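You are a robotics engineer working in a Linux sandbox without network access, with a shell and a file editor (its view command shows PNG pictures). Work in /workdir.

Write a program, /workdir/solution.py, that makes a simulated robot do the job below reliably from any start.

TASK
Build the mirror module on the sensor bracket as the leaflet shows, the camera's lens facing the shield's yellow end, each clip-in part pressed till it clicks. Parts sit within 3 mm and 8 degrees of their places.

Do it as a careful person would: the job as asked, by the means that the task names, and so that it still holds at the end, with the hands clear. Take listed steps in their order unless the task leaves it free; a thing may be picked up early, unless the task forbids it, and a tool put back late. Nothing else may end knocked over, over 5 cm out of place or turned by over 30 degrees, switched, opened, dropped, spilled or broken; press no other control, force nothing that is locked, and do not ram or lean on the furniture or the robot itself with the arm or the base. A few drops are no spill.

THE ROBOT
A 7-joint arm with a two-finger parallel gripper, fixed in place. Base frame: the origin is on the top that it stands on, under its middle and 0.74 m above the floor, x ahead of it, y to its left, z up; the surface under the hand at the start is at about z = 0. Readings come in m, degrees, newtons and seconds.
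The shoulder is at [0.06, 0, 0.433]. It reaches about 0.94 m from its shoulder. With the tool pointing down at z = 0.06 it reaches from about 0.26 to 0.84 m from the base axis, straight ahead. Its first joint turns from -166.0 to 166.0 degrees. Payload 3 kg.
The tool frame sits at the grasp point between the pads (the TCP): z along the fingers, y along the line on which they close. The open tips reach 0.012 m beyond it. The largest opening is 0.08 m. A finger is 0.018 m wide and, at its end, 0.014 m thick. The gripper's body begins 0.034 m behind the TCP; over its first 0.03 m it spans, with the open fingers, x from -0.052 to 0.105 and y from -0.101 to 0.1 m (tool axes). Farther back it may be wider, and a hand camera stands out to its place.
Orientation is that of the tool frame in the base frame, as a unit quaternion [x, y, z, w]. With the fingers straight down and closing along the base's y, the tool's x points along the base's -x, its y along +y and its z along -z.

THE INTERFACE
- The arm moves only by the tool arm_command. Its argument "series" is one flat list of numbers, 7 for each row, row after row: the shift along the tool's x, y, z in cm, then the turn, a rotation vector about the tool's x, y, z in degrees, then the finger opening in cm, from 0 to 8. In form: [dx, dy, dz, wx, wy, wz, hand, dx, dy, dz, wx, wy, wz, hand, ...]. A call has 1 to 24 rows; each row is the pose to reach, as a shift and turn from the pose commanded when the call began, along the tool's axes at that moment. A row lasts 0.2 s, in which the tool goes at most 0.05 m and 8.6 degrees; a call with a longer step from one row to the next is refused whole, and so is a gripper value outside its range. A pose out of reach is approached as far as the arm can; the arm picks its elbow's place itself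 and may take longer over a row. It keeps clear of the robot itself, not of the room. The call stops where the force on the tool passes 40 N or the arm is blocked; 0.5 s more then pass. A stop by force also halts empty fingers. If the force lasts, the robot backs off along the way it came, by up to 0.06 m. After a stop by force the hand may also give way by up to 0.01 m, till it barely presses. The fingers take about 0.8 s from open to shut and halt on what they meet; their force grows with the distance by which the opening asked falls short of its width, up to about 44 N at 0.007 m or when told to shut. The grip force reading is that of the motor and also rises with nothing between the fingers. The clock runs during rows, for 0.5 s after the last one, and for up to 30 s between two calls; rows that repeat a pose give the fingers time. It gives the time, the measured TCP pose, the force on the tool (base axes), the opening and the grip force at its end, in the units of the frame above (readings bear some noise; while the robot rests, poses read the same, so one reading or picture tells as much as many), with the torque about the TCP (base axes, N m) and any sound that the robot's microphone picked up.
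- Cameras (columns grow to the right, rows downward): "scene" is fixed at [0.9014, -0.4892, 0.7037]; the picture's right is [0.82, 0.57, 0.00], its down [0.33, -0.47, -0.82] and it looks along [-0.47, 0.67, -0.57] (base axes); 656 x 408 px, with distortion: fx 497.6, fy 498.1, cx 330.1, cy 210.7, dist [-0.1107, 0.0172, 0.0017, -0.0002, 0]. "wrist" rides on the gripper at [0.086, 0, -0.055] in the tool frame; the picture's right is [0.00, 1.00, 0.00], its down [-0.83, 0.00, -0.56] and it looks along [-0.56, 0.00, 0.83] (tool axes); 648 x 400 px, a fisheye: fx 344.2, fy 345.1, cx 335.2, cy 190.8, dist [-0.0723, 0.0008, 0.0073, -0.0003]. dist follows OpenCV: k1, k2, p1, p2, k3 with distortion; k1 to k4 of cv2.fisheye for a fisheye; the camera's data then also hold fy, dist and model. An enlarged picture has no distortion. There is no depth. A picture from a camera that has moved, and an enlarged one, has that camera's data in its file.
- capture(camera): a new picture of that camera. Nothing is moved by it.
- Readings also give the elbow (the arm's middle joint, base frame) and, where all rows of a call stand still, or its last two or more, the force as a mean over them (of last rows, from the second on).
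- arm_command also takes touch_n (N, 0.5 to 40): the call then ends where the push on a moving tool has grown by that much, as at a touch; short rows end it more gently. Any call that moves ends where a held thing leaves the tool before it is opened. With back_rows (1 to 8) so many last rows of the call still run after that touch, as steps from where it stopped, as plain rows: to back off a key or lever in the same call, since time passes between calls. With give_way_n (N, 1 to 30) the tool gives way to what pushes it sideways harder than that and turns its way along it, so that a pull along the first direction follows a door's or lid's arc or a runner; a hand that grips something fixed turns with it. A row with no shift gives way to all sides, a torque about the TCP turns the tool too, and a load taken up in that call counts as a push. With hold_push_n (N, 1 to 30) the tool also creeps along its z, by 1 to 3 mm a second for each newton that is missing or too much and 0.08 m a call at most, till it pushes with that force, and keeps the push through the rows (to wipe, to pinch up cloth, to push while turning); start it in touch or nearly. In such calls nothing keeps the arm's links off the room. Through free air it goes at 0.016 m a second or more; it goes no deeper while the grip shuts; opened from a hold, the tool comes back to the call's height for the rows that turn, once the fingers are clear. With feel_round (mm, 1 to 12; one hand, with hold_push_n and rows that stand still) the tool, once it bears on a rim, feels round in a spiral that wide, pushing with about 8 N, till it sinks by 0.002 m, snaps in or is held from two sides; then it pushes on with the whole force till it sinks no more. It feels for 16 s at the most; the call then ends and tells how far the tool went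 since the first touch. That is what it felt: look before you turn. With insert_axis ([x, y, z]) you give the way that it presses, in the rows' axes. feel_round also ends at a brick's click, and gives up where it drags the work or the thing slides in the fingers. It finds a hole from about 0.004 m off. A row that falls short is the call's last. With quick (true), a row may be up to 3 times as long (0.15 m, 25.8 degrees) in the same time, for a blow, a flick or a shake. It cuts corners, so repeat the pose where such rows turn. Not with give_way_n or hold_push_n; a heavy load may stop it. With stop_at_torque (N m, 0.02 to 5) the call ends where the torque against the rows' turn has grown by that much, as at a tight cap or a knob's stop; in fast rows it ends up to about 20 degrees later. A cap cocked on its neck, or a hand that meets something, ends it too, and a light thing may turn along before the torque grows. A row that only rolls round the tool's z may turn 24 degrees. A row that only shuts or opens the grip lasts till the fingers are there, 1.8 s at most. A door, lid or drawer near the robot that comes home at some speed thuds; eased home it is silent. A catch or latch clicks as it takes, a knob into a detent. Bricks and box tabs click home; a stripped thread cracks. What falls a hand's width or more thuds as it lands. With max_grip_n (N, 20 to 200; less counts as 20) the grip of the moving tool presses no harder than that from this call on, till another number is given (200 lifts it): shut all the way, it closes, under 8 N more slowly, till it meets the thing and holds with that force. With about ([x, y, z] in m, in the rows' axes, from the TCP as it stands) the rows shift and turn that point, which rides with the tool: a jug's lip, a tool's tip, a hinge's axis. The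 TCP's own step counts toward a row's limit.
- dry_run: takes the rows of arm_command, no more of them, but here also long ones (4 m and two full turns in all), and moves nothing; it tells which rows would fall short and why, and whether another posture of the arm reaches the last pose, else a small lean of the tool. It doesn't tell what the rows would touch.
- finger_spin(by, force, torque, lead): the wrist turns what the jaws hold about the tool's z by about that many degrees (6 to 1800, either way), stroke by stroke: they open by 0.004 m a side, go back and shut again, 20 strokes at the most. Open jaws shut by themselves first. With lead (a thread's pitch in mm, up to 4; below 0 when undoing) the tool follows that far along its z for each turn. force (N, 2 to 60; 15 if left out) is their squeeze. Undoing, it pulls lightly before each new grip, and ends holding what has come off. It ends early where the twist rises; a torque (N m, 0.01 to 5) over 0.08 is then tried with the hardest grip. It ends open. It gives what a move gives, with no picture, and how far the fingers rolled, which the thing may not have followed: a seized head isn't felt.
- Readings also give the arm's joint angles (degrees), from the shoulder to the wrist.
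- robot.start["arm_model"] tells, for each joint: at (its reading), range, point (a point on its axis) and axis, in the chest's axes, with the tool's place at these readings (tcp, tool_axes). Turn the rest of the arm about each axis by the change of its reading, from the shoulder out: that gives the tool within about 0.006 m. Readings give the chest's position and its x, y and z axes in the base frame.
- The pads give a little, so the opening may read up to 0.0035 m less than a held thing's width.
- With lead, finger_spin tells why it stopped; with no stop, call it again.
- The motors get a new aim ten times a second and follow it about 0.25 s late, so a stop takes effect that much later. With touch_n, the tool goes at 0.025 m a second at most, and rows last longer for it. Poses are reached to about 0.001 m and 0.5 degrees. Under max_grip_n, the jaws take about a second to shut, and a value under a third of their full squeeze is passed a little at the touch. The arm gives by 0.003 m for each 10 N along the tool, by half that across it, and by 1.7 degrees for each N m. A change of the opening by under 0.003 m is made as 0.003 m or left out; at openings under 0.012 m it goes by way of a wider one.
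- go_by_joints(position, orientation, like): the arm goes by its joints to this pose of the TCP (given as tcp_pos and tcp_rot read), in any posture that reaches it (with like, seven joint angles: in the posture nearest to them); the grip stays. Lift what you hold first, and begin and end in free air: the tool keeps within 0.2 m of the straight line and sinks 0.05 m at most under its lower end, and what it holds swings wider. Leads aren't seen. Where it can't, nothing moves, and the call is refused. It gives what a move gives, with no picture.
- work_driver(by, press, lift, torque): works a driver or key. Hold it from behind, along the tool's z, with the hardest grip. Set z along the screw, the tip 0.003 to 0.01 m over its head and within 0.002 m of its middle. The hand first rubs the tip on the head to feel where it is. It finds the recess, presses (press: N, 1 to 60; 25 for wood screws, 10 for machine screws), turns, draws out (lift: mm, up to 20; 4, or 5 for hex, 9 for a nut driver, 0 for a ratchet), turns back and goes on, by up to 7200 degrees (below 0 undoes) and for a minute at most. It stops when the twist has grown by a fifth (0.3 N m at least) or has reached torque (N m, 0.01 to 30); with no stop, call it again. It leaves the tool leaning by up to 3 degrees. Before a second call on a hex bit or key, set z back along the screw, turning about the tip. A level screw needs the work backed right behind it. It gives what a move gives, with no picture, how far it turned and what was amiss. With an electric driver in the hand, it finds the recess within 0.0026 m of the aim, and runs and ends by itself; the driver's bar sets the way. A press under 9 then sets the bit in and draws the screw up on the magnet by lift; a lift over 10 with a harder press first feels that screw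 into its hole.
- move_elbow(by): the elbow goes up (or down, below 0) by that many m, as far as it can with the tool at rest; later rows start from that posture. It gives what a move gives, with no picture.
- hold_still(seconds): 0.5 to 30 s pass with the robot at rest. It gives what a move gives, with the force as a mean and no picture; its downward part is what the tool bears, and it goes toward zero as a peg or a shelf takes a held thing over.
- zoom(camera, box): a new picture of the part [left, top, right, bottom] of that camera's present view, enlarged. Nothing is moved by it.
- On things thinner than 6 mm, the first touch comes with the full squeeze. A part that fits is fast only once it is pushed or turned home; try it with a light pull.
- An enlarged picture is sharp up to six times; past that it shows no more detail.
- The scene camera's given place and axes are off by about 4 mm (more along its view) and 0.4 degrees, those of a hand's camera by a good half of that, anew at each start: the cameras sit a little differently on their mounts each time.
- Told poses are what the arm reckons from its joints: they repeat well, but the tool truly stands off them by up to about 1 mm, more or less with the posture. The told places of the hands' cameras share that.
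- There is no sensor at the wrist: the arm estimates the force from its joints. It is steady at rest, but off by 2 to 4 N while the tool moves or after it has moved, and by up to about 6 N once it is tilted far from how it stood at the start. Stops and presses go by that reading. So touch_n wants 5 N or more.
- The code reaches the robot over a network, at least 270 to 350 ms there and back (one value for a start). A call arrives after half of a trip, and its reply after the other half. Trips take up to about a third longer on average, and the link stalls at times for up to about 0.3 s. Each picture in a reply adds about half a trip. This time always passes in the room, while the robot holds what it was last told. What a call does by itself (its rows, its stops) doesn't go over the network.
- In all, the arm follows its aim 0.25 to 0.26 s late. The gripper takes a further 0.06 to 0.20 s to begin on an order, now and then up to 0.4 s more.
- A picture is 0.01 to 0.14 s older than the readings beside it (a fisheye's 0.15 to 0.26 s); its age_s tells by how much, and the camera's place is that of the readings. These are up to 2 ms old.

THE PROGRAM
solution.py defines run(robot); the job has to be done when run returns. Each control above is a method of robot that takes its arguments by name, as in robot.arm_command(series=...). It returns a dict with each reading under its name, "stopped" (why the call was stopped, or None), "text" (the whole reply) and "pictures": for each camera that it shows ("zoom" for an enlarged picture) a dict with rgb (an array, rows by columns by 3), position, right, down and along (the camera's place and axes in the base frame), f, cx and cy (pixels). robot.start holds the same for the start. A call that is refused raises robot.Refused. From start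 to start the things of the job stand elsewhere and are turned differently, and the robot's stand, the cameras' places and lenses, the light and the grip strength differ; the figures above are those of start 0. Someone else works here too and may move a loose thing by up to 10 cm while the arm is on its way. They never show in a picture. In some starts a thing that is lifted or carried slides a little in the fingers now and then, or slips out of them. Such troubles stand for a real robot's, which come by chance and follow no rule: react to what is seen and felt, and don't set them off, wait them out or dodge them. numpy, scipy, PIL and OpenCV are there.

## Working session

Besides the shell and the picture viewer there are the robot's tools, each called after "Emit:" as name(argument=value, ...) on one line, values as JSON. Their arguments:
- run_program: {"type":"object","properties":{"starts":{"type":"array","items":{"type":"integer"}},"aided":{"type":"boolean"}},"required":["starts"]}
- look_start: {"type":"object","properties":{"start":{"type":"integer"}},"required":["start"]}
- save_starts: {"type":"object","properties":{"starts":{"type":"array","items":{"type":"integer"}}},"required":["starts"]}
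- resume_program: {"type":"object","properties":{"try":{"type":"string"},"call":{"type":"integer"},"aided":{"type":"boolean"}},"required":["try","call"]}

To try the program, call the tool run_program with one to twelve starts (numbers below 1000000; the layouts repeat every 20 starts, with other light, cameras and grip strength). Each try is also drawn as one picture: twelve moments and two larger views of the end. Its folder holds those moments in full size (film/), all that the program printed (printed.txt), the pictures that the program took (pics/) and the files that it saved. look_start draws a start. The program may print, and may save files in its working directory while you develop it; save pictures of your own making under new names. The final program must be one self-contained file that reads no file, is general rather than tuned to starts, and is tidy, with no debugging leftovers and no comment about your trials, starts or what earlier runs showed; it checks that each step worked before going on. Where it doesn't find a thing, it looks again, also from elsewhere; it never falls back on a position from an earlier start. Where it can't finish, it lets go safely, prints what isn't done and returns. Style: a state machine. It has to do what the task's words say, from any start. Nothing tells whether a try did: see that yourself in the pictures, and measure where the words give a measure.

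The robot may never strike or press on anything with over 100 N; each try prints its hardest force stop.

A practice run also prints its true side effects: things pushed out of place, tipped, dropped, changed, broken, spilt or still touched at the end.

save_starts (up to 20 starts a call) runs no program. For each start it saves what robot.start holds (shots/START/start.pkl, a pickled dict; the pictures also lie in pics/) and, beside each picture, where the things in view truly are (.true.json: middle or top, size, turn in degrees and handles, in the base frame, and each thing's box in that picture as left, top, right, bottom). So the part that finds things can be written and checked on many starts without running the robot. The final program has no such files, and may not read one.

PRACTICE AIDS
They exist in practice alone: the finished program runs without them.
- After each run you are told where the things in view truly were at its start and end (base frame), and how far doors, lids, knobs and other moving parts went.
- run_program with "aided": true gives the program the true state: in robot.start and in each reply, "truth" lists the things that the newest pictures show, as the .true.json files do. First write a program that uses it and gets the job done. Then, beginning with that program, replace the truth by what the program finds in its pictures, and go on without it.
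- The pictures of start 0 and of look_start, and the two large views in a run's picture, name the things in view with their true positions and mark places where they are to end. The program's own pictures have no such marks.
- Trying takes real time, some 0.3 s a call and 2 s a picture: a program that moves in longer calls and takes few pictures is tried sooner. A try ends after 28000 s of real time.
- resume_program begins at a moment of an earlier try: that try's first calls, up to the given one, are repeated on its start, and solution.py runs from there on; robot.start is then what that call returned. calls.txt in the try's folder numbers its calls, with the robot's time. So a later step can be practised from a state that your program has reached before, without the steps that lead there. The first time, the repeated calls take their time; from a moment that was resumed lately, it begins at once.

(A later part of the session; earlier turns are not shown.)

```bash
cd /workdir; cat src/62_route.py src/70_robot.py
```

```text
# ------------------------------------------------------------------------------- ways through air

LEVERS = np.radians([0.6, 0.6, 0.45, 0.45, 0.25, 0.25, 0.12])       # travel of the hand for a degree
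BERTH = 0.014               # room kept in passing


class Router:
    """Finds postures to go through, and postures to look from."""

    def __init__(self, planner):
        self.planner, self.model, self.room = planner, planner.model, planner.room
        self.trail = []             # earlier chains, by which the arm can go back

    def room_at(self, joints, opening, load=None):
        """Clearance of the arm in these postures; `load` is (part, its pose in the tool's frame)."""
        tools, pivots, _ = self.model.forward(joints)
        things = self.room.things(but=load and load[0])
        room = np.minimum(self.room.for_hand(tools, opening, things), self.room.for_links(pivots, things))
        if load:
            points = apply(tools @ load[1], skin(load[0].kind.shape))
            room = np.minimum(room, self.room.clearance(points, 0, [*things, (COLUMN, np.eye(4), 0)]))
        return room

    def waypoints(self, ends):
        """Postures above both ends and above the way between them."""
        seeds = np.array([ends[0], ends[1], *[ends[0] + (ends[1] - ends[0]) * share for share in (0.3, 0.7)]])
        tools, starts = [], []
        for seed, tool in zip(seeds, self.model.forward(seeds)[0]):
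            out = (tool[:3, 3] - self.model.shoulder) * [1, 1, 0]
            reach = np.linalg.norm(out)
            for rise in (0.04, 0.1, 0.18, 0.3):
                for wanted in {reach, np.clip(reach, 0.27, 0.75), np.clip(reach, 0.36, 0.6), 0.4}:
                    tools.append(pose(unit(out) * (wanted - reach) + rise * UP) @ tool)
                    starts.append(seed)
        joints, done = self.model.solve(np.array(tools), np.array(starts))
        return joints[done]

    def route(self, start, goal, opening, load=None, shun=()):
        """The shortest chain of postures whose links are clear, with a wide berth if that can be; or None."""
        nodes = np.vstack([start, goal, self.waypoints([start, goal]), *self.trail[-3:]])
        for berth in (BERTH, BERTH / 4):
            chain = self.chain(nodes, berth, lambda joints: self.room_at(joints, opening, load), shun)
            if chain is not None:
                self.trail.append(chain[:-1])
                return chain
        return None

    def chain(self, nodes, berth, room_at, shun):
        """Links the first two postures by way of the others."""
        room = room_at(nodes)
        keep = (room > berth) | (np.arange(len(nodes)) < 2)
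        nodes, room = nodes[keep], np.minimum(room[keep], berth)
        lengths = np.linalg.norm((nodes[:, None] - nodes) * LEVERS, axis=2) + 0.06
        for a, b in shun:
            at = [np.argmin(np.abs(nodes - end).sum(axis=1)) for end in (a, b)]
            lengths[at[0], at[1]] = np.inf
        clear = set()
        for _ in range(250):
            before = dijkstra(lengths, indices=0, return_predecessors=True)[1]
            if before[1] < 0:
                break
            chain = [1]
            while chain[0]:
                chain.insert(0, before[chain[0]])
            for a, b in zip(chain, chain[1:]):
                if (a, b) not in clear:
                    travel = np.abs(nodes[b] - nodes[a]) @ LEVERS
                    shares = np.linspace(0, 1, int(travel / 0.022) + 3)
                    wanted = np.minimum(*[room[end] + 0.12 * np.maximum(travel * away - 0.08, 0)
                                          for end, away in ((a, shares), (b, 1 - shares))])
                    found = room_at(nodes[a] + shares[:, None] * (nodes[b] - nodes[a]))
                    if np.any(found < np.minimum(wanted, berth) - MM):
                        lengths[a, b] = np.inf
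                        break
                    clear.add((a, b))
            else:
                return nodes[chain]
        return None

    def viewpoints(self, target, distance, joints, camera, headings=range(0, 360, 20), slant=0):
        """Postures, best first, in which the camera (its pose in the tool's frame) faces `target`."""
        choices = np.array(list(itertools.product(headings, (-15, 0, 15, 30, 45), (0.85, 1, 1.2))))
        tools = np.array([pose(target) @ about_z(heading) @ about_y(-tilt) @ DOWN @ about_z(90)
                          @ pose((0, 0, -distance * scale)) @ about_x(-5) @ inverse(camera)
                          for heading, tilt, scale in choices])
        postures, done = self.planner.postures(tools)
        done[done] = self.room_at(postures[done], 0.08) > BERTH
        eyes, aim = (tools @ camera)[:, :3, 3], target + 0.015 * UP
        for shape, where, _ in [*self.room.furniture(), (COLUMN, np.eye(4), 0)]:
            done &= ~shape.hides(apply(inverse(where), eyes), apply(inverse(where), aim)) | (shape is BRACKET)
        costs = (((choices[:, 1] - slant) / 25)**2 + 3 * np.abs(choices[:, 2] - 1) + self.model.strain(postures)
                 + 1.5 * np.linalg.norm((postures - joints) * LEVERS, axis=1))
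        return postures[done][np.argsort(costs[done])]


# ------------------------------------------------------------------------------ moving and looking

GIVE = np.array([0.1, 0.1, 0.3]) * MM           # how far the arm yields to a newton, in the base's axes


class Arm:
    """The robot's controls, in poses, with its latest readings."""

    def __init__(self, robot):
        self.robot, self.model = robot, Kinematics(robot.start)
        self.opening = robot.start["grip_width"]
        self.clicks = 0             # clips heard to snap shut, less those heard to pop open
        self.read(robot.start)

    def read(self, reply):
        self.tool = pose(reply["tcp_pos"], Rotation.from_quat(reply["tcp_rot"]).as_matrix())
        self.joints, self.width = np.array(reply["joint angles"]), reply["grip_width"]
        self.force = np.array(reply["contact_force"])
        heard = "".join(line for line in reply["text"].splitlines() if line.startswith("heard"))
        self.clicks += heard.count("snap") - heard.count("pop")
        self.stopped = reply["stopped"]
        return self.stopped is None

    def rows(self, steps, **options):
        series = [float(value) for step in steps for value in (*step, np.clip(self.opening * 100, 0, 8))]
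        return self.read(self.robot.arm_command(series=series, **options))

    def line(self, goal, stride=0.02, **options):
        """Goes straight to a pose.  Tells whether it went there without a stop."""
        while True:
            change = inverse(self.tool) @ goal
            distance, angle = gap(self.tool, goal)
            count = int(max(distance / stride, angle / 6)) + 1
            shares = np.minimum(np.arange(1, min(count + 4, 24) + 1) / count, 1)        # the last rows let it settle
            if not self.rows(shares[:, None] * np.r_[change[:3, 3] * 100, turn_of(change)], **options):
                return False
            if count <= 21 or gap(self.tool, goal)[0] > distance - stride:
                return gap(self.tool, goal)[0] < 0.004

    def jaws(self, opening):
        if abs(opening - self.opening) > 0.5 * MM:
            self.opening = opening
            self.rows(np.zeros((1, 6)))

    def bear(self, force):
        """Shifts the aim so that the tool, which is in touch with something, bears about this force."""
        shift = self.tool[:3, :3].T @ ((self.force - force) * GIVE)
        self.rows(np.minimum(np.arange(1, 7) / 3, 1)[:, None] * np.r_[shift * 100, 0, 0, 0])

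    def pushing(self, force, way):
        """Options that keep up a push along a direction of the base frame."""
        return {"hold_push_n": force, "insert_axis": (self.tool[:3, :3].T @ way).tolist()}

    def swing(self, joints):
        """Goes to a posture in legs so short that each keeps to the straight line between the angles."""
        start = self.joints
        legs = int(np.max(np.abs(joints - start) / [55, 55, 60, 70, 80, 80, 120])) + 1
        postures = start + np.arange(1, legs + 1)[:, None] / legs * (joints - start)
        for posture, tool in zip(postures, self.model.forward(postures)[0]):
            turned = Rotation.from_matrix(tool[:3, :3]).as_quat()
            reply = self.robot.go_by_joints(position=tool[:3, 3].tolist(), orientation=turned.tolist(), like=posture.tolist())
            if not self.read(reply):
                return False
        return True

    def settle(self):
        self.read(self.robot.hold_still(seconds=0.5))


class Eyes:
    """The hand's camera."""

    def __init__(self, robot, arm):
        self.robot, self.arm = robot, arm
        self.lens = View(robot.start["pictures"]["wrist"])
        self.place = inverse(arm.tool) @ self.lens.told         # in the tool's frame, as told
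        self.mount = np.eye(4)

    def hand(self):
        return hand_shapes(self.arm.tool, self.arm.width)

    def scene(self):
        return View(self.robot.capture(camera="scene")["pictures"]["scene"])

    def on_hand(self, picture):
        """The camera's told place and the tool's differ by an offset, so the place is taken from the tool."""
        axes = np.array([picture["right"], picture["down"], picture["along"]]).T
        return View({**picture, "position": self.arm.tool[:3, 3] - axes @ inverse(self.place)[:3, 3]}, self.mount)

    def wide(self):
        return self.on_hand(self.robot.capture(camera="wrist")["pictures"]["wrist"])

    def close(self, points):
        """An enlarged picture that takes in these points."""
        pixels = self.lens.pixels(apply(inverse(self.arm.tool @ self.place @ self.mount), points))
        size = np.array(self.lens.rgb.shape[1::-1])
        low, high = np.clip([pixels.min(axis=0), pixels.max(axis=0)], 0, size)
        half = np.clip(np.max(high - low) / 2 + 8, 56, size[1] / 2)
        middle = np.clip((low + high) / 2, half, size - half)
        box = np.clip(np.r_[middle - half, middle + half], 0, np.tile(size, 2))
        return self.on_hand(self.robot.zoom(camera="wrist", box=box.tolist())["pictures"]["zoom"])
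```

```bash
cd /workdir; sed -n 1,300p src/80_job.py
```

```text
# -------------------------------------------------------------------------------- the state machine

SURE = 0.5                  # share of a drawing's edges that a picture must bear out
HELD = 0.4                  # the same for a part between the fingers or in its seat
TOUCH, PRESS = 8, 31        # newtons that count as a touch, and those of the hardest press
LOOKS = 14                  # pictures in one round of a search

Lead = namedtuple("Lead", "rank part middle radius")


class Stuck(Exception):
    """The job can't be taken further."""


class Job:
    """Each state is a method that does one step, checks it and gives the next state."""

    def __init__(self, robot):
        self.robot, self.arm = robot, Arm(robot)
        self.eyes = Eyes(robot, self.arm)
        self.parts = [Part(kind) for kind, _, _ in LEAFLET_STEPS]
        self.room = Room(self.parts)
        self.planner = Planner(self.arm.model, self.room)
        self.router = Router(self.planner)
        self.step, self.tries = 0, Counter()
        self.part = self.move = None
        self.in_hand = None         # pose of the held part in the tool's frame
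        self.last_seen = None       # where a part was before it went missing
        self.looks, self.leads, self.followed = 0, [], []
        self.first_views = []
        self.trouble = None

    def run(self):
        state = self.find_bracket
        while state is not None:
            try:
                state = state()
            except Exception as trouble:
                self.say(_tb.format_exc())  #dbg
                state = None if state == self.withdraw else self.after(trouble)
        left = [kind.name for kind, _, _ in LEAFLET_STEPS[self.step:]]
        print(f"Not fitted: {', '.join(left)} ({self.trouble})." if left else "The mirror module is built.")

    # .................................................................................. helpers

    def after(self, trouble):
        """The state that follows a fault: the step is begun anew a few times, then the job is given up."""
        self.tries["faults"] += 1
        if self.trouble is not None:
            return self.withdraw
        if isinstance(trouble, Stuck) or self.tries["faults"] > 4:
            self.trouble = trouble
            return self.give_up
        return self.find_bracket if self.room.bench is None else self.begin_anew

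    def count(self, what, most):
        """Counts a try at something for the present step, and gives up after the last."""
        self.tries[self.step, what] += 1
        if self.tries[self.step, what] > most:
            raise Stuck(f"too many tries to {what}")
        return self.tries[self.step, what]

    def travel(self, goal):
        """Goes through free air to a posture.  Tells whether it got there."""
        load = None if self.in_hand is None else (self.part, self.in_hand)
        shun = []
        for _ in range(4):
            chain = self.router.route(self.arm.joints, goal, max(self.arm.width, self.arm.opening), load, shun)
            if chain is None:
                return False
            try:
                for leg in zip(chain, chain[1:]):
                    if not self.arm.swing(leg[1]):
                        return False
                self.arm.settle()
                return True
            except self.robot.Refused as refusal:
                self.say(f"refused: {refusal}")  #dbg
                shun.append(leg)
        return False

    def face(self, target, distance, **options):
        """Brings the camera to face a point."""
        postures = self.router.viewpoints(target, distance, self.arm.joints, self.eyes.place, **options)
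        return any(self.travel(posture) for posture in postures[:4])

    def views_round(self, middle, points, turned):
        """Pictures from up to three sides, enlarged if there are points that they are to take in."""
        bearing = np.degrees(np.arctan2(middle[1], middle[0])) + turned
        for side in (0, 120, 240):
            if self.face(middle, 0.3, headings=bearing + side + np.arange(-30, 31, 10), slant=25):
                yield self.eyes.wide() if points is None else self.eyes.close(points)

    def plan_of(self, view, but=None):
        return Plan(view, self.room.bracket, self.room.shapes(but) + self.eyes.hand())

    def seat(self):
        _, at, height = LEAFLET_STEPS[self.step]
        return self.room.bracket @ pose(np.r_[at, height] * MM)

    def missing(self):
        return [part for part in self.parts if part.where is None]

    def holds(self):
        return -4 * MM < self.arm.width - self.move.width < 1.5 * MM

    def is_home(self, where):
        """Whether the present part, seen in this pose, is fitted."""
        kind = self.part.kind
        if kind.clicks:
            return self.arm.clicks > 0 and kind.alike(where, self.seat(), 4 * MM, 8)
        return kind.alike(where, self.seat(), 2.5 * MM, 6)

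    def grip(self):
        return self.move.grip(inverse(self.in_hand))

    # ........................................................................ getting to know the bench

    def bracket_in(self, view, guesses):
        fits = [fit_on_table(view, BRACKET, guess @ about_z(half), 10, 5, self.eyes.hand(), 0.4)
                for guess in guesses for half in (0, 180)]
        return max(fits, key=lambda fit: fit[1], default=(None, 0))

    def find_bracket(self):
        """The fixed camera tells roughly where the bracket is; the hand's camera makes sure."""
        self.arm.line(raised(self.arm.tool, max(0.33 - self.arm.tool[2, 3], 0)), 0.04)
        scene = self.eyes.scene()
        guess, share = self.bracket_in(scene, bracket_guesses(scene))
        places = [about_z(bearing) @ pose((0.5, 0, 0)) for bearing in (0, 50, -50, 100, -100)]
        for place in [guess] * (share > 0.35) + places:
            if not self.face(place[:3, 3], 0.5):
                continue
            wide = self.eyes.wide()
            where, share = self.bracket_in(wide, bracket_guesses(wide))
            self.say(f"bracket {share:.2f}")  #dbg
            if share > 0.4:
                self.room.bracket = where
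                return lambda: self.find_leaflet([scene, wide])
        raise Stuck("the bracket was not found")

    def find_leaflet(self, views):
        """The leaflet is the tallest thing in the arm's way."""
        where, score = fit_leaflet([self.plan_of(view) for view in views])
        self.say(f"leaflet {score:.2f} {where[:2, 3]} {yaw_of(where):.0f}")  #dbg
        if score < 0.55 and len(views) < 4:
            self.face(apply(self.room.bracket, [0.12 * (-1)**len(views), 0.12, 0]), 0.5)
            return lambda: self.find_leaflet([*views, self.eyes.wide()])
        self.room.leaflet, self.room.floor = where, CARTON_HEIGHT
        return self.measure_bracket

    def measure_bracket(self):
        """Views from three sides give the bracket's true pose and how the camera sits on the hand."""
        views, rough, hands = [], [], []
        turned = 40 * self.count("measure the bracket", 3)
        for view in self.views_round(self.room.bracket[:3, 3], apply(self.room.bracket, BRACKET.hull), turned):
            where, share = fit_on_table(view, BRACKET, self.room.bracket, 8, 3, self.eyes.hand(), 0.4)
            self.say(f"  view {share:.2f} {where[:2, 3]}")  #dbg
            if share > 0.4:
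                views, rough, hands = [*views, view], [*rough, where], [*hands, self.eyes.hand()]
        if len(views) < 2:
            return self.measure_bracket
        bracket, mount, share = calibrate(views, rough, hands)
        self.say(f"calibrated {share:.2f} {bracket[:2, 3] * 1000} {yaw_of(bracket):.2f} {mount[:3, 3] * 1000} {turn_of(mount)}")  #dbg
        if share < 0.4:
            return self.measure_bracket
        self.room.bracket, self.eyes.mount, self.room.bench = bracket, mount, Bench(bracket)
        return self.survey

    def survey(self):
        """Looks at whatever of the bench isn't explained yet, till all parts and cartons are known."""
        self.leads = sorted((lead for lead in self.leads if lead.part.where is None), key=first)
        if self.leads:
            self.followed.append(self.leads.pop(0))
            return lambda: self.examine(*self.followed[-1][1:])
        bench = self.room.bench
        open_ = bench.unexplained(self.room.shapes(), self.arm.model.shoulder)
        worth = cv2.GaussianBlur(open_.astype(np.float32), (0, 0), 7) * open_
        self.say(f"survey: {open_.sum()} open, worth {worth.max():.2f}, missing {[p.kind.name for p in self.missing()]}")  #dbg
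        if not self.missing() and (self.last_seen is not None or worth.max() < 0.3 or self.looks >= LOOKS - 1):
            return self.choose
        self.looks += 1
        if not open_.any() or self.looks % LOOKS == 0:
            return self.widen_search
        if self.last_seen is not None:
            worth = np.sqrt(worth) * np.exp(-np.linalg.norm(bench.points - self.last_seen, axis=-1) / 0.1)
        target = bench.points[np.unravel_index(np.argmax(worth), worth.shape)]
        bench.looks += 0.5 * (np.linalg.norm(bench.points - target, axis=-1) < 0.05)
        if self.face(target, 0.42):
            self.take_stock(self.eyes.wide())
        return self.survey

    def widen_search(self):
        """Starts a new round in which the missing parts may lie in any way; after that, trusts no place."""
        self.looks = LOOKS * -(-self.looks // LOOKS)
        if self.looks > 3 * LOOKS:
            raise Stuck(f"the {self.missing()[0].kind.name} was not found")
        for part in self.parts:
            part.fallen |= part.where is None and self.looks != 2 * LOOKS
            if self.looks == 2 * LOOKS and not part.seated:
                part.where = None
        self.followed = []
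        self.room.bench.forget()
        return self.survey

    def take_stock(self, wide):
        """Enlarges each unknown patch of a picture to see whether it is a missing part."""
        if len(self.first_views) < 6:
            self.first_views.append(wide)
            self.room.leaflet = refit_leaflet(self.first_views, self.room.leaflet)
        plan, done = self.plan_of(wide), []
        for _ in range(12):
            kinds = {part.kind for part in self.missing() if not part.fallen}
            guesses = [(score, kind, where) for kind in kinds for score, where in plan.guesses(kind)
                       if all(np.linalg.norm(where[:3, 3] - at) > 0.04 for at in done)]
            if not guesses:
                break
            _, kind, where = max(guesses, key=lambda guess: guess[0] + 2 * guess[1].radius)
            done.append(where[:3, 3])
            round_it = level(circle(max(kind.radius + 0.02, 0.085), where[:2, 3], facets=8), 0.015)
            for part in self.recognise(self.plan_of(self.eyes.close(round_it))):
                plan.hide(part.kind.shape, part.where)
        for part in self.missing():
            if part.fallen:
                self.note_leads(plan, part)
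        self.room.bench.add(plan)
        self.room.bench.outline_cartons(self.room.shapes())

    def recognise(self, plan):
        """Gives a place to each missing part that a close picture shows."""
        while True:
            parts = {part.kind: part for part in self.missing() if not part.fallen}.values()
            fits = [(*plan.best_fit(part.kind), part) for part in parts]
            self.say("   " + " ".join(f"{p.kind.name}={s:.2f}" for s, _, p in fits if s))  #dbg
            share, where, part = max(fits, key=first, default=(0, None, None))
            if share < SURE:
                return
            part.where = where
            plan.hide(part.kind.shape, where)
            yield part

    def note_leads(self, plan, part):
        """Places where a fallen part may be: new patches of its tone, and the bracket."""
        lost_at = self.room.bracket[:3, 3] if self.last_seen is None else self.last_seen
        leads = [Lead(0.3, part, self.room.bracket[:3, 3], 0.14)]
        for outline, patch in plan.patches_like(part.kind, 0.2):
            centre, radius = cv2.minEnclosingCircle(plan.points(outline)[:, :2].astype(np.float32))
            rank = np.linalg.norm(centre - lost_at[:2]) + 0.25 * (not self.room.bench.was_bare(patch))
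            if rank < 0.35 or self.room.bench.was_bare(patch) or self.looks > LOOKS:
                leads.append(Lead(rank, part, np.r_[centre, 0], np.clip(radius, 0.03, 0.14)))
        self.leads += [lead for lead in leads if not any(
            old.part is part and np.linalg.norm(old.middle - lead.middle) < 0.04 for old in self.followed)]
        self.say(f"   leads {[(round(l.rank, 2), l.middle[:2], round(l.radius, 3)) for l in self.leads]}")  #dbg

    def examine(self, part, middle, radius):
        """Looks from three sides for a part that may lie in any way within `radius` of a point."""
        kind, things = part.kind, self.room.shapes(but=part)
        round_it = level(circle(min(radius + kind.shape.size, 0.15), middle[:2], facets=12), max(middle[2], 0.02))
        traces = [Traces(view, things + self.eyes.hand(), kind.tone)
                  for view in self.views_round(middle, round_it, 40 * self.count("examine a part", 40))]
        _, share, where = hunt(traces, kind, middle, radius, things, part.where) if len(traces) > 1 else (0, 0, None)
        self.say(f"  examine {kind.name} {middle} r {radius:.2f} views {len(traces)} share {share:.2f} " + ("" if where is None else f"{apply(where, kind.shape.middle)} tilt {180 - lean_of(where):.0f}"))  #dbg
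        if radius > 0.06 and share > HELD:
            return lambda: self.examine(part, apply(where, kind.shape.middle), 0.02)
        if share < SURE:
            return self.survey if part.where is None else self.search([part])
        if kind is SENSOR_LENS and where[2, 2] < 0:                 # its two faces are alike
            where = where @ pose(2 * kind.shape.middle) @ about_x(180)
        if part is self.part and self.is_home(where):
            return self.next_step
        at_rest = kind.at_rest(where)
        part.where, part.fallen = (where, True) if at_rest is None else (at_rest, False)
        return self.survey if self.missing() else self.choose

    def search(self, parts):
        """Forgets where these parts were and has the survey look for them."""
        self.last_seen = (self.arm.tool if parts[0].where is None else parts[0].where)[:3, 3] * [1, 1, 0]
        for part in parts:
            part.where = None
        self.looks, self.leads, self.followed = 0, [], []
        self.room.floor = CARTON_HEIGHT
        self.room.bench.forget()
        return self.survey

    # ............................................................................ fetching a part

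    def choose(self):
        """Plans the next move of the part that the leaflet asks for."""
        kind = LEAFLET_STEPS[self.step][0]
        self.count(f"fetch the {kind.name}", 20)
        self.room.floor = 1.5 * MM
        loose = sorted((part for part in self.parts if part.kind is kind and not part.seated), key=lambda part: not part.fallen)
        for plan in (lambda part: self.planner.next_move(part, self.seat()), self.planner.drag_move):
            for self.part in loose[:1] if loose[0].fallen else loose:
                self.move = plan(self.part)
                if self.move is not None:
                    self.say(f"== {kind.name}: cost {self.move.cost:.1f} w {self.move.width * 1000:.0f} lean {lean_of(self.move.pick.tool):.0f} > {lean_of(self.move.put.tool):.0f} seat {self.move.put.seat} tilt {180 - lean_of(self.move.pick.where):.0f} > {180 - lean_of(self.move.put.where):.0f}")  #dbg
                    self.part.where = self.move.pick.where
                    return self.approach
```

```bash
cd /workdir; sed -n 301,600p src/80_job.py
```

```text
        return self.look_around

    def look_around(self):
        """Takes a closer look at a part that the hand can't get at, and measures the cartons near it."""
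        room, middle = self.room, self.part.where[:3, 3]
        turned = 40 * self.count(f"get at the {self.part.kind.name}", 4)
        room.floor = CARTON_HEIGHT
        near = [outline.mean(axis=0) for outline in room.bench.cartons if np.linalg.norm(outline - middle, axis=1).min() < 0.25]
        plans = [self.plan_of(view) for view in self.views_round(np.mean([middle, *near], axis=0), None, turned)]
        for plan in plans:
            room.bench.add(plan)
        room.bench.outline_cartons(room.shapes())
        for outline in room.bench.cartons if len(plans) > 1 else ():
            if np.linalg.norm(outline - middle, axis=1).min() < 0.25:
                shape, where, share = fit_carton(plans, outline)
                self.say(f"  carton {share:.2f} {where[:2, 3]} {shape.high - shape.low}")  #dbg
                room.cartons += [(shape, where)] * (share > 0.62)
        self.planner.refused.clear()
        return self.search([part for part in self.parts if not part.seated and gap(part.where, self.part.where)[0] < 0.2])

    def approach(self):
        """Goes to the part and makes sure that it still lies where it was seen."""
        part, pick = self.part, self.move.pick
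        self.arm.jaws(self.move.span + PLAY)
        if not self.travel(pick.joints):
            self.planner.refused.append(pick.tool)
            return self.choose
        if not self.look_again(part):
            return self.search([part])
        grip = self.move.grip(inverse(pick.where) @ pick.tool)
        station = self.planner.station(part, part.where, grip, lifted=self.move.width > 0)
        if np.isinf(station.costs[0]) or not part.kind.alike(pick.where, part.where, 0.008, 6):
            return self.choose
        self.move = self.move._replace(pick=station.stop(grip, 0))
        return self.grasp if self.move.width else self.drag

    def look_again(self, part):
        """Measures a loose part from close by.  Tells whether it was there."""
        kind, before = part.kind, part.where
        plan = self.plan_of(self.eyes.close(apply(before, kind.shape.grown(0.02))), but=part)
        spins = kind.round and abs(before[2, 2]) > 0.99
        middle = pose(apply(before, kind.shape.middle))
        starts = [middle @ about_z(angle) @ inverse(middle) @ before for angle in range(0, 1 if spins or part.fallen else 360, 90)]
        fits = [fit_on_table(plan.view, kind.shape, start, reach, 0 if spins else reach, plan.things)
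                for start, reach in [(before, 2), *itertools.product(starts, [6])]]
        where, share = max(fits, key=lambda fit: fit[1] + 0.04 * (gap(fit[0], before)[1] < 45))
        if share < 0.7 and not part.fallen:
            share, where = max((share, where), plan.best_fit(kind), key=first)
        self.say(f"  look {[round(f[1], 2) for f in fits]} {share:.2f}")  #dbg
        if share < (HELD if part.fallen else SURE):
            return False
        where = min((where @ way_round for way_round in kind.turns), key=lambda twin: gap(twin, before)[1])
        if spins:
            where = pose(where[:3, 3], before[:3, :3])
        level_frame = pose(where[:3, 3])
        shifted = fit_freely(plan.view, [(kind.shape, where)], level_frame, (3, 3, 0.4, 0.01, 0.01, 0.01), plan.things)[0]
        part.where = shifted @ inverse(level_frame) @ where
        self.say(f"    moved {(part.where - before)[:3, 3] * 1000} {gap(before, where)[1]:.1f}")  #dbg
        return True

    def drag(self):
        """Draws the part along the bench under the shut fingertips."""
        arm, part, pick, put = self.arm, self.part, self.move.pick, self.move.put
        shift = pose((put.where - pick.where)[:3, 3])
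        if arm.line(pose(pick.way) @ pick.tool) and arm.line(pick.tool, touch_n=TOUCH):
            idle = arm.force
            arm.line(raised(pick.tool, -15 * MM), 0.002, touch_n=5)
            arm.bear(idle + 5 * UP)
            self.say(f"  drag touch {(arm.tool - pick.tool)[:3, 3] * 1000} {arm.force}")  #dbg
            arm.line(shift @ arm.tool, 0.0015, **arm.pushing(6, -UP))
            self.say(f"  drag end {(arm.tool - put.tool)[:3, 3] * 1000} {arm.force}")  #dbg
            part.where = shift @ part.where
        else:
            self.planner.refused.append(pick.tool)
        arm.line(raised(arm.tool, 8 * MM))
        arm.line(pose(pick.way) @ arm.tool)
        return self.choose if self.look_again(part) else self.search([part])

    def grasp(self):
        """Takes the part and lifts it; the opening tells whether it is held."""
        part, pick, arm = self.part, self.move.pick, self.arm
        above = pose(pick.way) @ pick.tool
        if arm.line(above) and arm.line(pick.tool, touch_n=TOUCH):
            arm.jaws(0)
            self.say(f"  grasp off {(inverse(pick.tool) @ arm.tool)[:3, 3] * 1000} width {arm.width * 1000:.1f}")  #dbg
            if self.holds():
                self.in_hand, part.where = inverse(pick.tool) @ part.where, None
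                arm.line(above)
                return self.carry
            arm.jaws(self.move.span + PLAY)
        elif arm.stopped is None:
            self.planner.refused.append(pick.tool)
        self.say(f"  grasp failed {arm.stopped} {gap(arm.tool, pick.tool)}")  #dbg
        arm.line(above)
        if self.count("grasp", 12) % 2 == 0:
            self.planner.refused.append(pick.tool)
        near = [other for other in self.parts if not other.seated and gap(other.where, part.where)[0] < 0.25]
        return self.search([part, *near])

    def carry(self):
        arrived = self.holds() and self.travel(self.move.put.joints)
        if not self.holds():
            return self.lost
        if not arrived:
            self.planner.refused.append(self.move.put.tool)
            return self.replan
        return self.line_up

    def replan(self):
        """Finds a place for the part as it now sits in the fingers."""
        move = self.planner.next_move(self.part, self.seat(), self.grip()) if self.count("carry", 12) % 4 else None
        self.say(f"  replan {move and (move.cost, move.put.seat)}")  #dbg
        if move is None:
            return self.put_aside
        self.move = move
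        return self.carry

    def put_aside(self):
        """Makes for the bench, to start afresh with this part."""
        stop = self.planner.anywhere(self.part, self.grip())
        if stop is None:
            raise Stuck(f"there is no place for the {self.part.kind.name}")
        self.move, self.part.fallen = self.move._replace(put=stop), True
        return self.carry

    def lost(self):
        self.say(f"  LOST at {self.arm.tool[:3, 3]} {self.arm.stopped}")  #dbg
        self.in_hand, self.part.fallen = None, True
        self.arm.jaws(self.move.span + SEAT_PLAY)
        self.arm.line(raised(self.arm.tool, max(CARTON_HEIGHT + 0.04 - self.arm.tool[2, 3], 0)))
        self.arm.jaws(0.08)
        return self.search([self.part])

    # ............................................................................ putting it in

    def line_up(self):
        """Holds the part just over its place and measures how it sits in the fingers."""
        arm, put, kind = self.arm, self.move.put, self.part.kind
        self.count("line up", 20)
        over = pose(unit(put.way) * (kind.depth * put.seat + 15 * MM)) @ put.where
        arm.line(over @ inverse(self.in_hand), touch_n=TOUCH)
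        if not self.holds():
            return self.lost
        view = self.eyes.close(apply(arm.tool @ self.in_hand, kind.shape.grown(0.006)))
        in_hand, share = fit_held(view, kind.shape, arm.tool, self.in_hand, self.eyes.hand())
        _snap(self, "held", tool=arm.tool, width=arm.width)  #dbg
        self.say(f"  in hand {share:.2f} {(in_hand @ inverse(self.in_hand))[:3, 3] * 1000} {turn_of(in_hand @ inverse(self.in_hand))} snap {len(_snaps) - 1}")  #dbg
        if share > HELD:
            self.in_hand = in_hand
        if np.isinf(self.planner.station(self.part, raised(put.where, 0.5 * MM), self.grip(), put.seat).costs[0]):
            arm.line(pose(put.way) @ put.tool)
            return self.replan
        if not put.seat:
            return self.set_down
        view = self.eyes.close(apply(put.where, level(oblong(0.1, 0.1), 0)))
        seat = self.seat_in(view, put.where, [(kind.shape, arm.tool @ self.in_hand)])
        return lambda: self.insert(seat)

    def seat_in(self, view, seat, others):
        """A seat's pose as this picture shows it."""
        built = [(BRACKET, self.room.bracket), *[(part.kind.shape, part.where) for part in self.parts if part.seated]]
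        seen, share = fit_freely(view, built, seat, (0.6, 0.6, 0.6, 0.15, 0.15, 0.2), others + self.eyes.hand())
        self.say(f"  seat {share:.2f} {(seen - seat)[:3, 3] * 1000} {turn_of(seen @ inverse(seat))}")  #dbg
        return seen if share > 0.35 else seat

    def bear_down(self, home, hardest):
        """Lowers the tool towards a pose and presses ever harder, till the part is home or goes no
        further.  Tells whether the part has entered its seat."""
        arm, kind, idle = self.arm, self.part.kind, self.arm.force
        arm.line(home, 0.002, touch_n=6)
        for _ in range(14):
            push, height = (arm.force - idle)[2], (arm.tool - home)[2, 3]
            self.say(f"  press {(arm.tool - home)[:3, 3] * 1000} {arm.force - idle} {arm.clicks}")  #dbg
            entered = height < kind.depth - MM
            if ((arm.clicks > 0 if kind.clicks else height < MM) or push > (hardest if entered else min(hardest, TOUCH))
                    or self.in_hand is not None and not self.holds()):
                break
            arm.bear(idle + min(max(push, 6) + 7, hardest + 2) * UP)
        arm.bear(idle + 2 * UP)
        return entered or arm.clicks > 0

    def insert(self, seat):
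        """Lowers the part into its seat and, if it is held near its middle, presses it home."""
        arm, kind = self.arm, self.part.kind
        home = seat @ inverse(self.in_hand)
        for height in (4, 1.5):
            arm.line(raised(home, kind.depth + height * MM), 0.004, touch_n=TOUCH)
        self.say(f"  over {(arm.tool - home)[:3, 3] * 1000} {turn_of(arm.tool @ inverse(home))}")  #dbg
        entered = self.bear_down(home, 4 if kind.askew(inverse(self.in_hand)) else PRESS)
        if not self.holds():
            return self.lost
        if entered:
            return self.let_go
        arm.line(raised(home, kind.depth + 10 * MM))
        return self.line_up if self.count("set the part in", 9) % 3 else self.put_aside

    def let_go(self):
        self.arm.jaws(self.move.span + SEAT_PLAY)
        self.part.where, self.in_hand = self.move.put.where, None
        self.arm.line(raised(self.arm.tool, WAY))
        return self.check_seat

    def check_seat(self):
        """Sees whether the part is home, lies loose in its seat or is somewhere else."""
        part, kind, seat = self.part, self.part.kind, self.move.put.where
        view = self.eyes.close(np.vstack([apply(seat, kind.shape.hull), apply(seat, level(oblong(0.1, 0.1), 0))]))
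        seat, others = self.seat_in(view, seat, [(kind.shape, seat)]), self.room.shapes(part) + self.eyes.hand()
        heights = (0,) if self.arm.clicks > 0 else np.arange(0, kind.depth, 2.5 * MM)
        where, share = max((fit_freely(view, [(kind.shape, raised(seat, height))], raised(seat, height), (0.5, 0.5, 3, 2, 2, 1), others)
                            for height in heights), key=lambda fit: fit[1])
        self.say(f"  check {share:.2f} {(where - seat)[:3, 3] * 1000} {turn_of(inverse(seat) @ where)}")  #dbg
        if share > HELD and self.is_home(where):
            return self.next_step
        if share > HELD and kind.alike(where, seat, kind.depth, 6) and self.count("press the part home", 9) % 3:
            part.where = where
            return self.press_on
        part.fallen = True
        return lambda: self.examine(part, apply(seat, kind.shape.middle), 0.02)

    def press_on(self):
        """Presses a part that lies loose in its seat with the shut fingertips."""
        arm, part = self.arm, self.part
        stop = self.planner.press_stop(part)
        if stop is None:
            return self.check_seat
        above = pose(stop.way) @ stop.tool
        arm.jaws(0)
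        if self.travel(stop.joints) and arm.line(above) and arm.line(stop.tool, touch_n=TOUCH):
            self.bear_down(raised(stop.tool, (self.seat() - part.where)[2, 3] - HOVER), PRESS)
            arm.line(stop.tool)
            arm.line(above)
        else:
            self.planner.refused.append(stop.tool)
        return self.check_seat

    def next_step(self):
        self.part.where, self.part.seated, self.part.fallen = self.seat(), True, False
        self.part, self.step, self.arm.clicks = None, self.step + 1, 0
        if self.step == len(LEAFLET_STEPS):
            return self.withdraw
        return self.survey if self.missing() else self.choose

    def set_down(self):
        """Puts the part on the bench, to take it again with another grip."""
        arm, part, put = self.arm, self.part, self.move.put
        goal = put.where @ inverse(self.in_hand)
        arm.line(pose(unit(put.way) * 6 * MM) @ goal, touch_n=TOUCH)
        arm.line(raised(goal, -2 * MM), 0.002, touch_n=5)
        self.say(f"  set down {(arm.tool - goal)[:3, 3] * 1000} {arm.force}")  #dbg
        if not self.holds():
            return self.lost
        arm.jaws(self.move.span + PLAY)
        part.where, self.in_hand = put.where, None
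        arm.line(pose(put.way) @ goal)
        if self.trouble:
            return self.withdraw
        return (lambda: self.examine(part, apply(put.where, part.kind.shape.middle), 0.03)) if part.fallen else self.choose

    def begin_anew(self):
        """Backs off from a step that broke off and trusts no loose part's place."""
        self.arm.line(raised(self.arm.tool, WAY))
        if self.in_hand is not None:
            return self.put_aside
        return self.search([part for part in self.parts if not part.seated])

    def give_up(self):
        """Puts down what the hand holds."""
        stop = None if self.in_hand is None else self.planner.anywhere(self.part, self.grip())
        if stop is None or not self.travel(stop.joints) or not self.holds():
            return self.withdraw
        self.move = self.move._replace(put=stop)
        return self.set_down

    def withdraw(self):
        """Leaves the hand open and clear of everything."""
        if self.in_hand is not None:
            self.arm.line(raised(self.arm.tool, -self.arm.tool[2, 3]), touch_n=TOUCH)
            self.arm.jaws(self.move.span + PLAY)
        self.arm.line(raised(self.arm.tool, 0.08))


def run(robot):
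    Job(robot).run()
```

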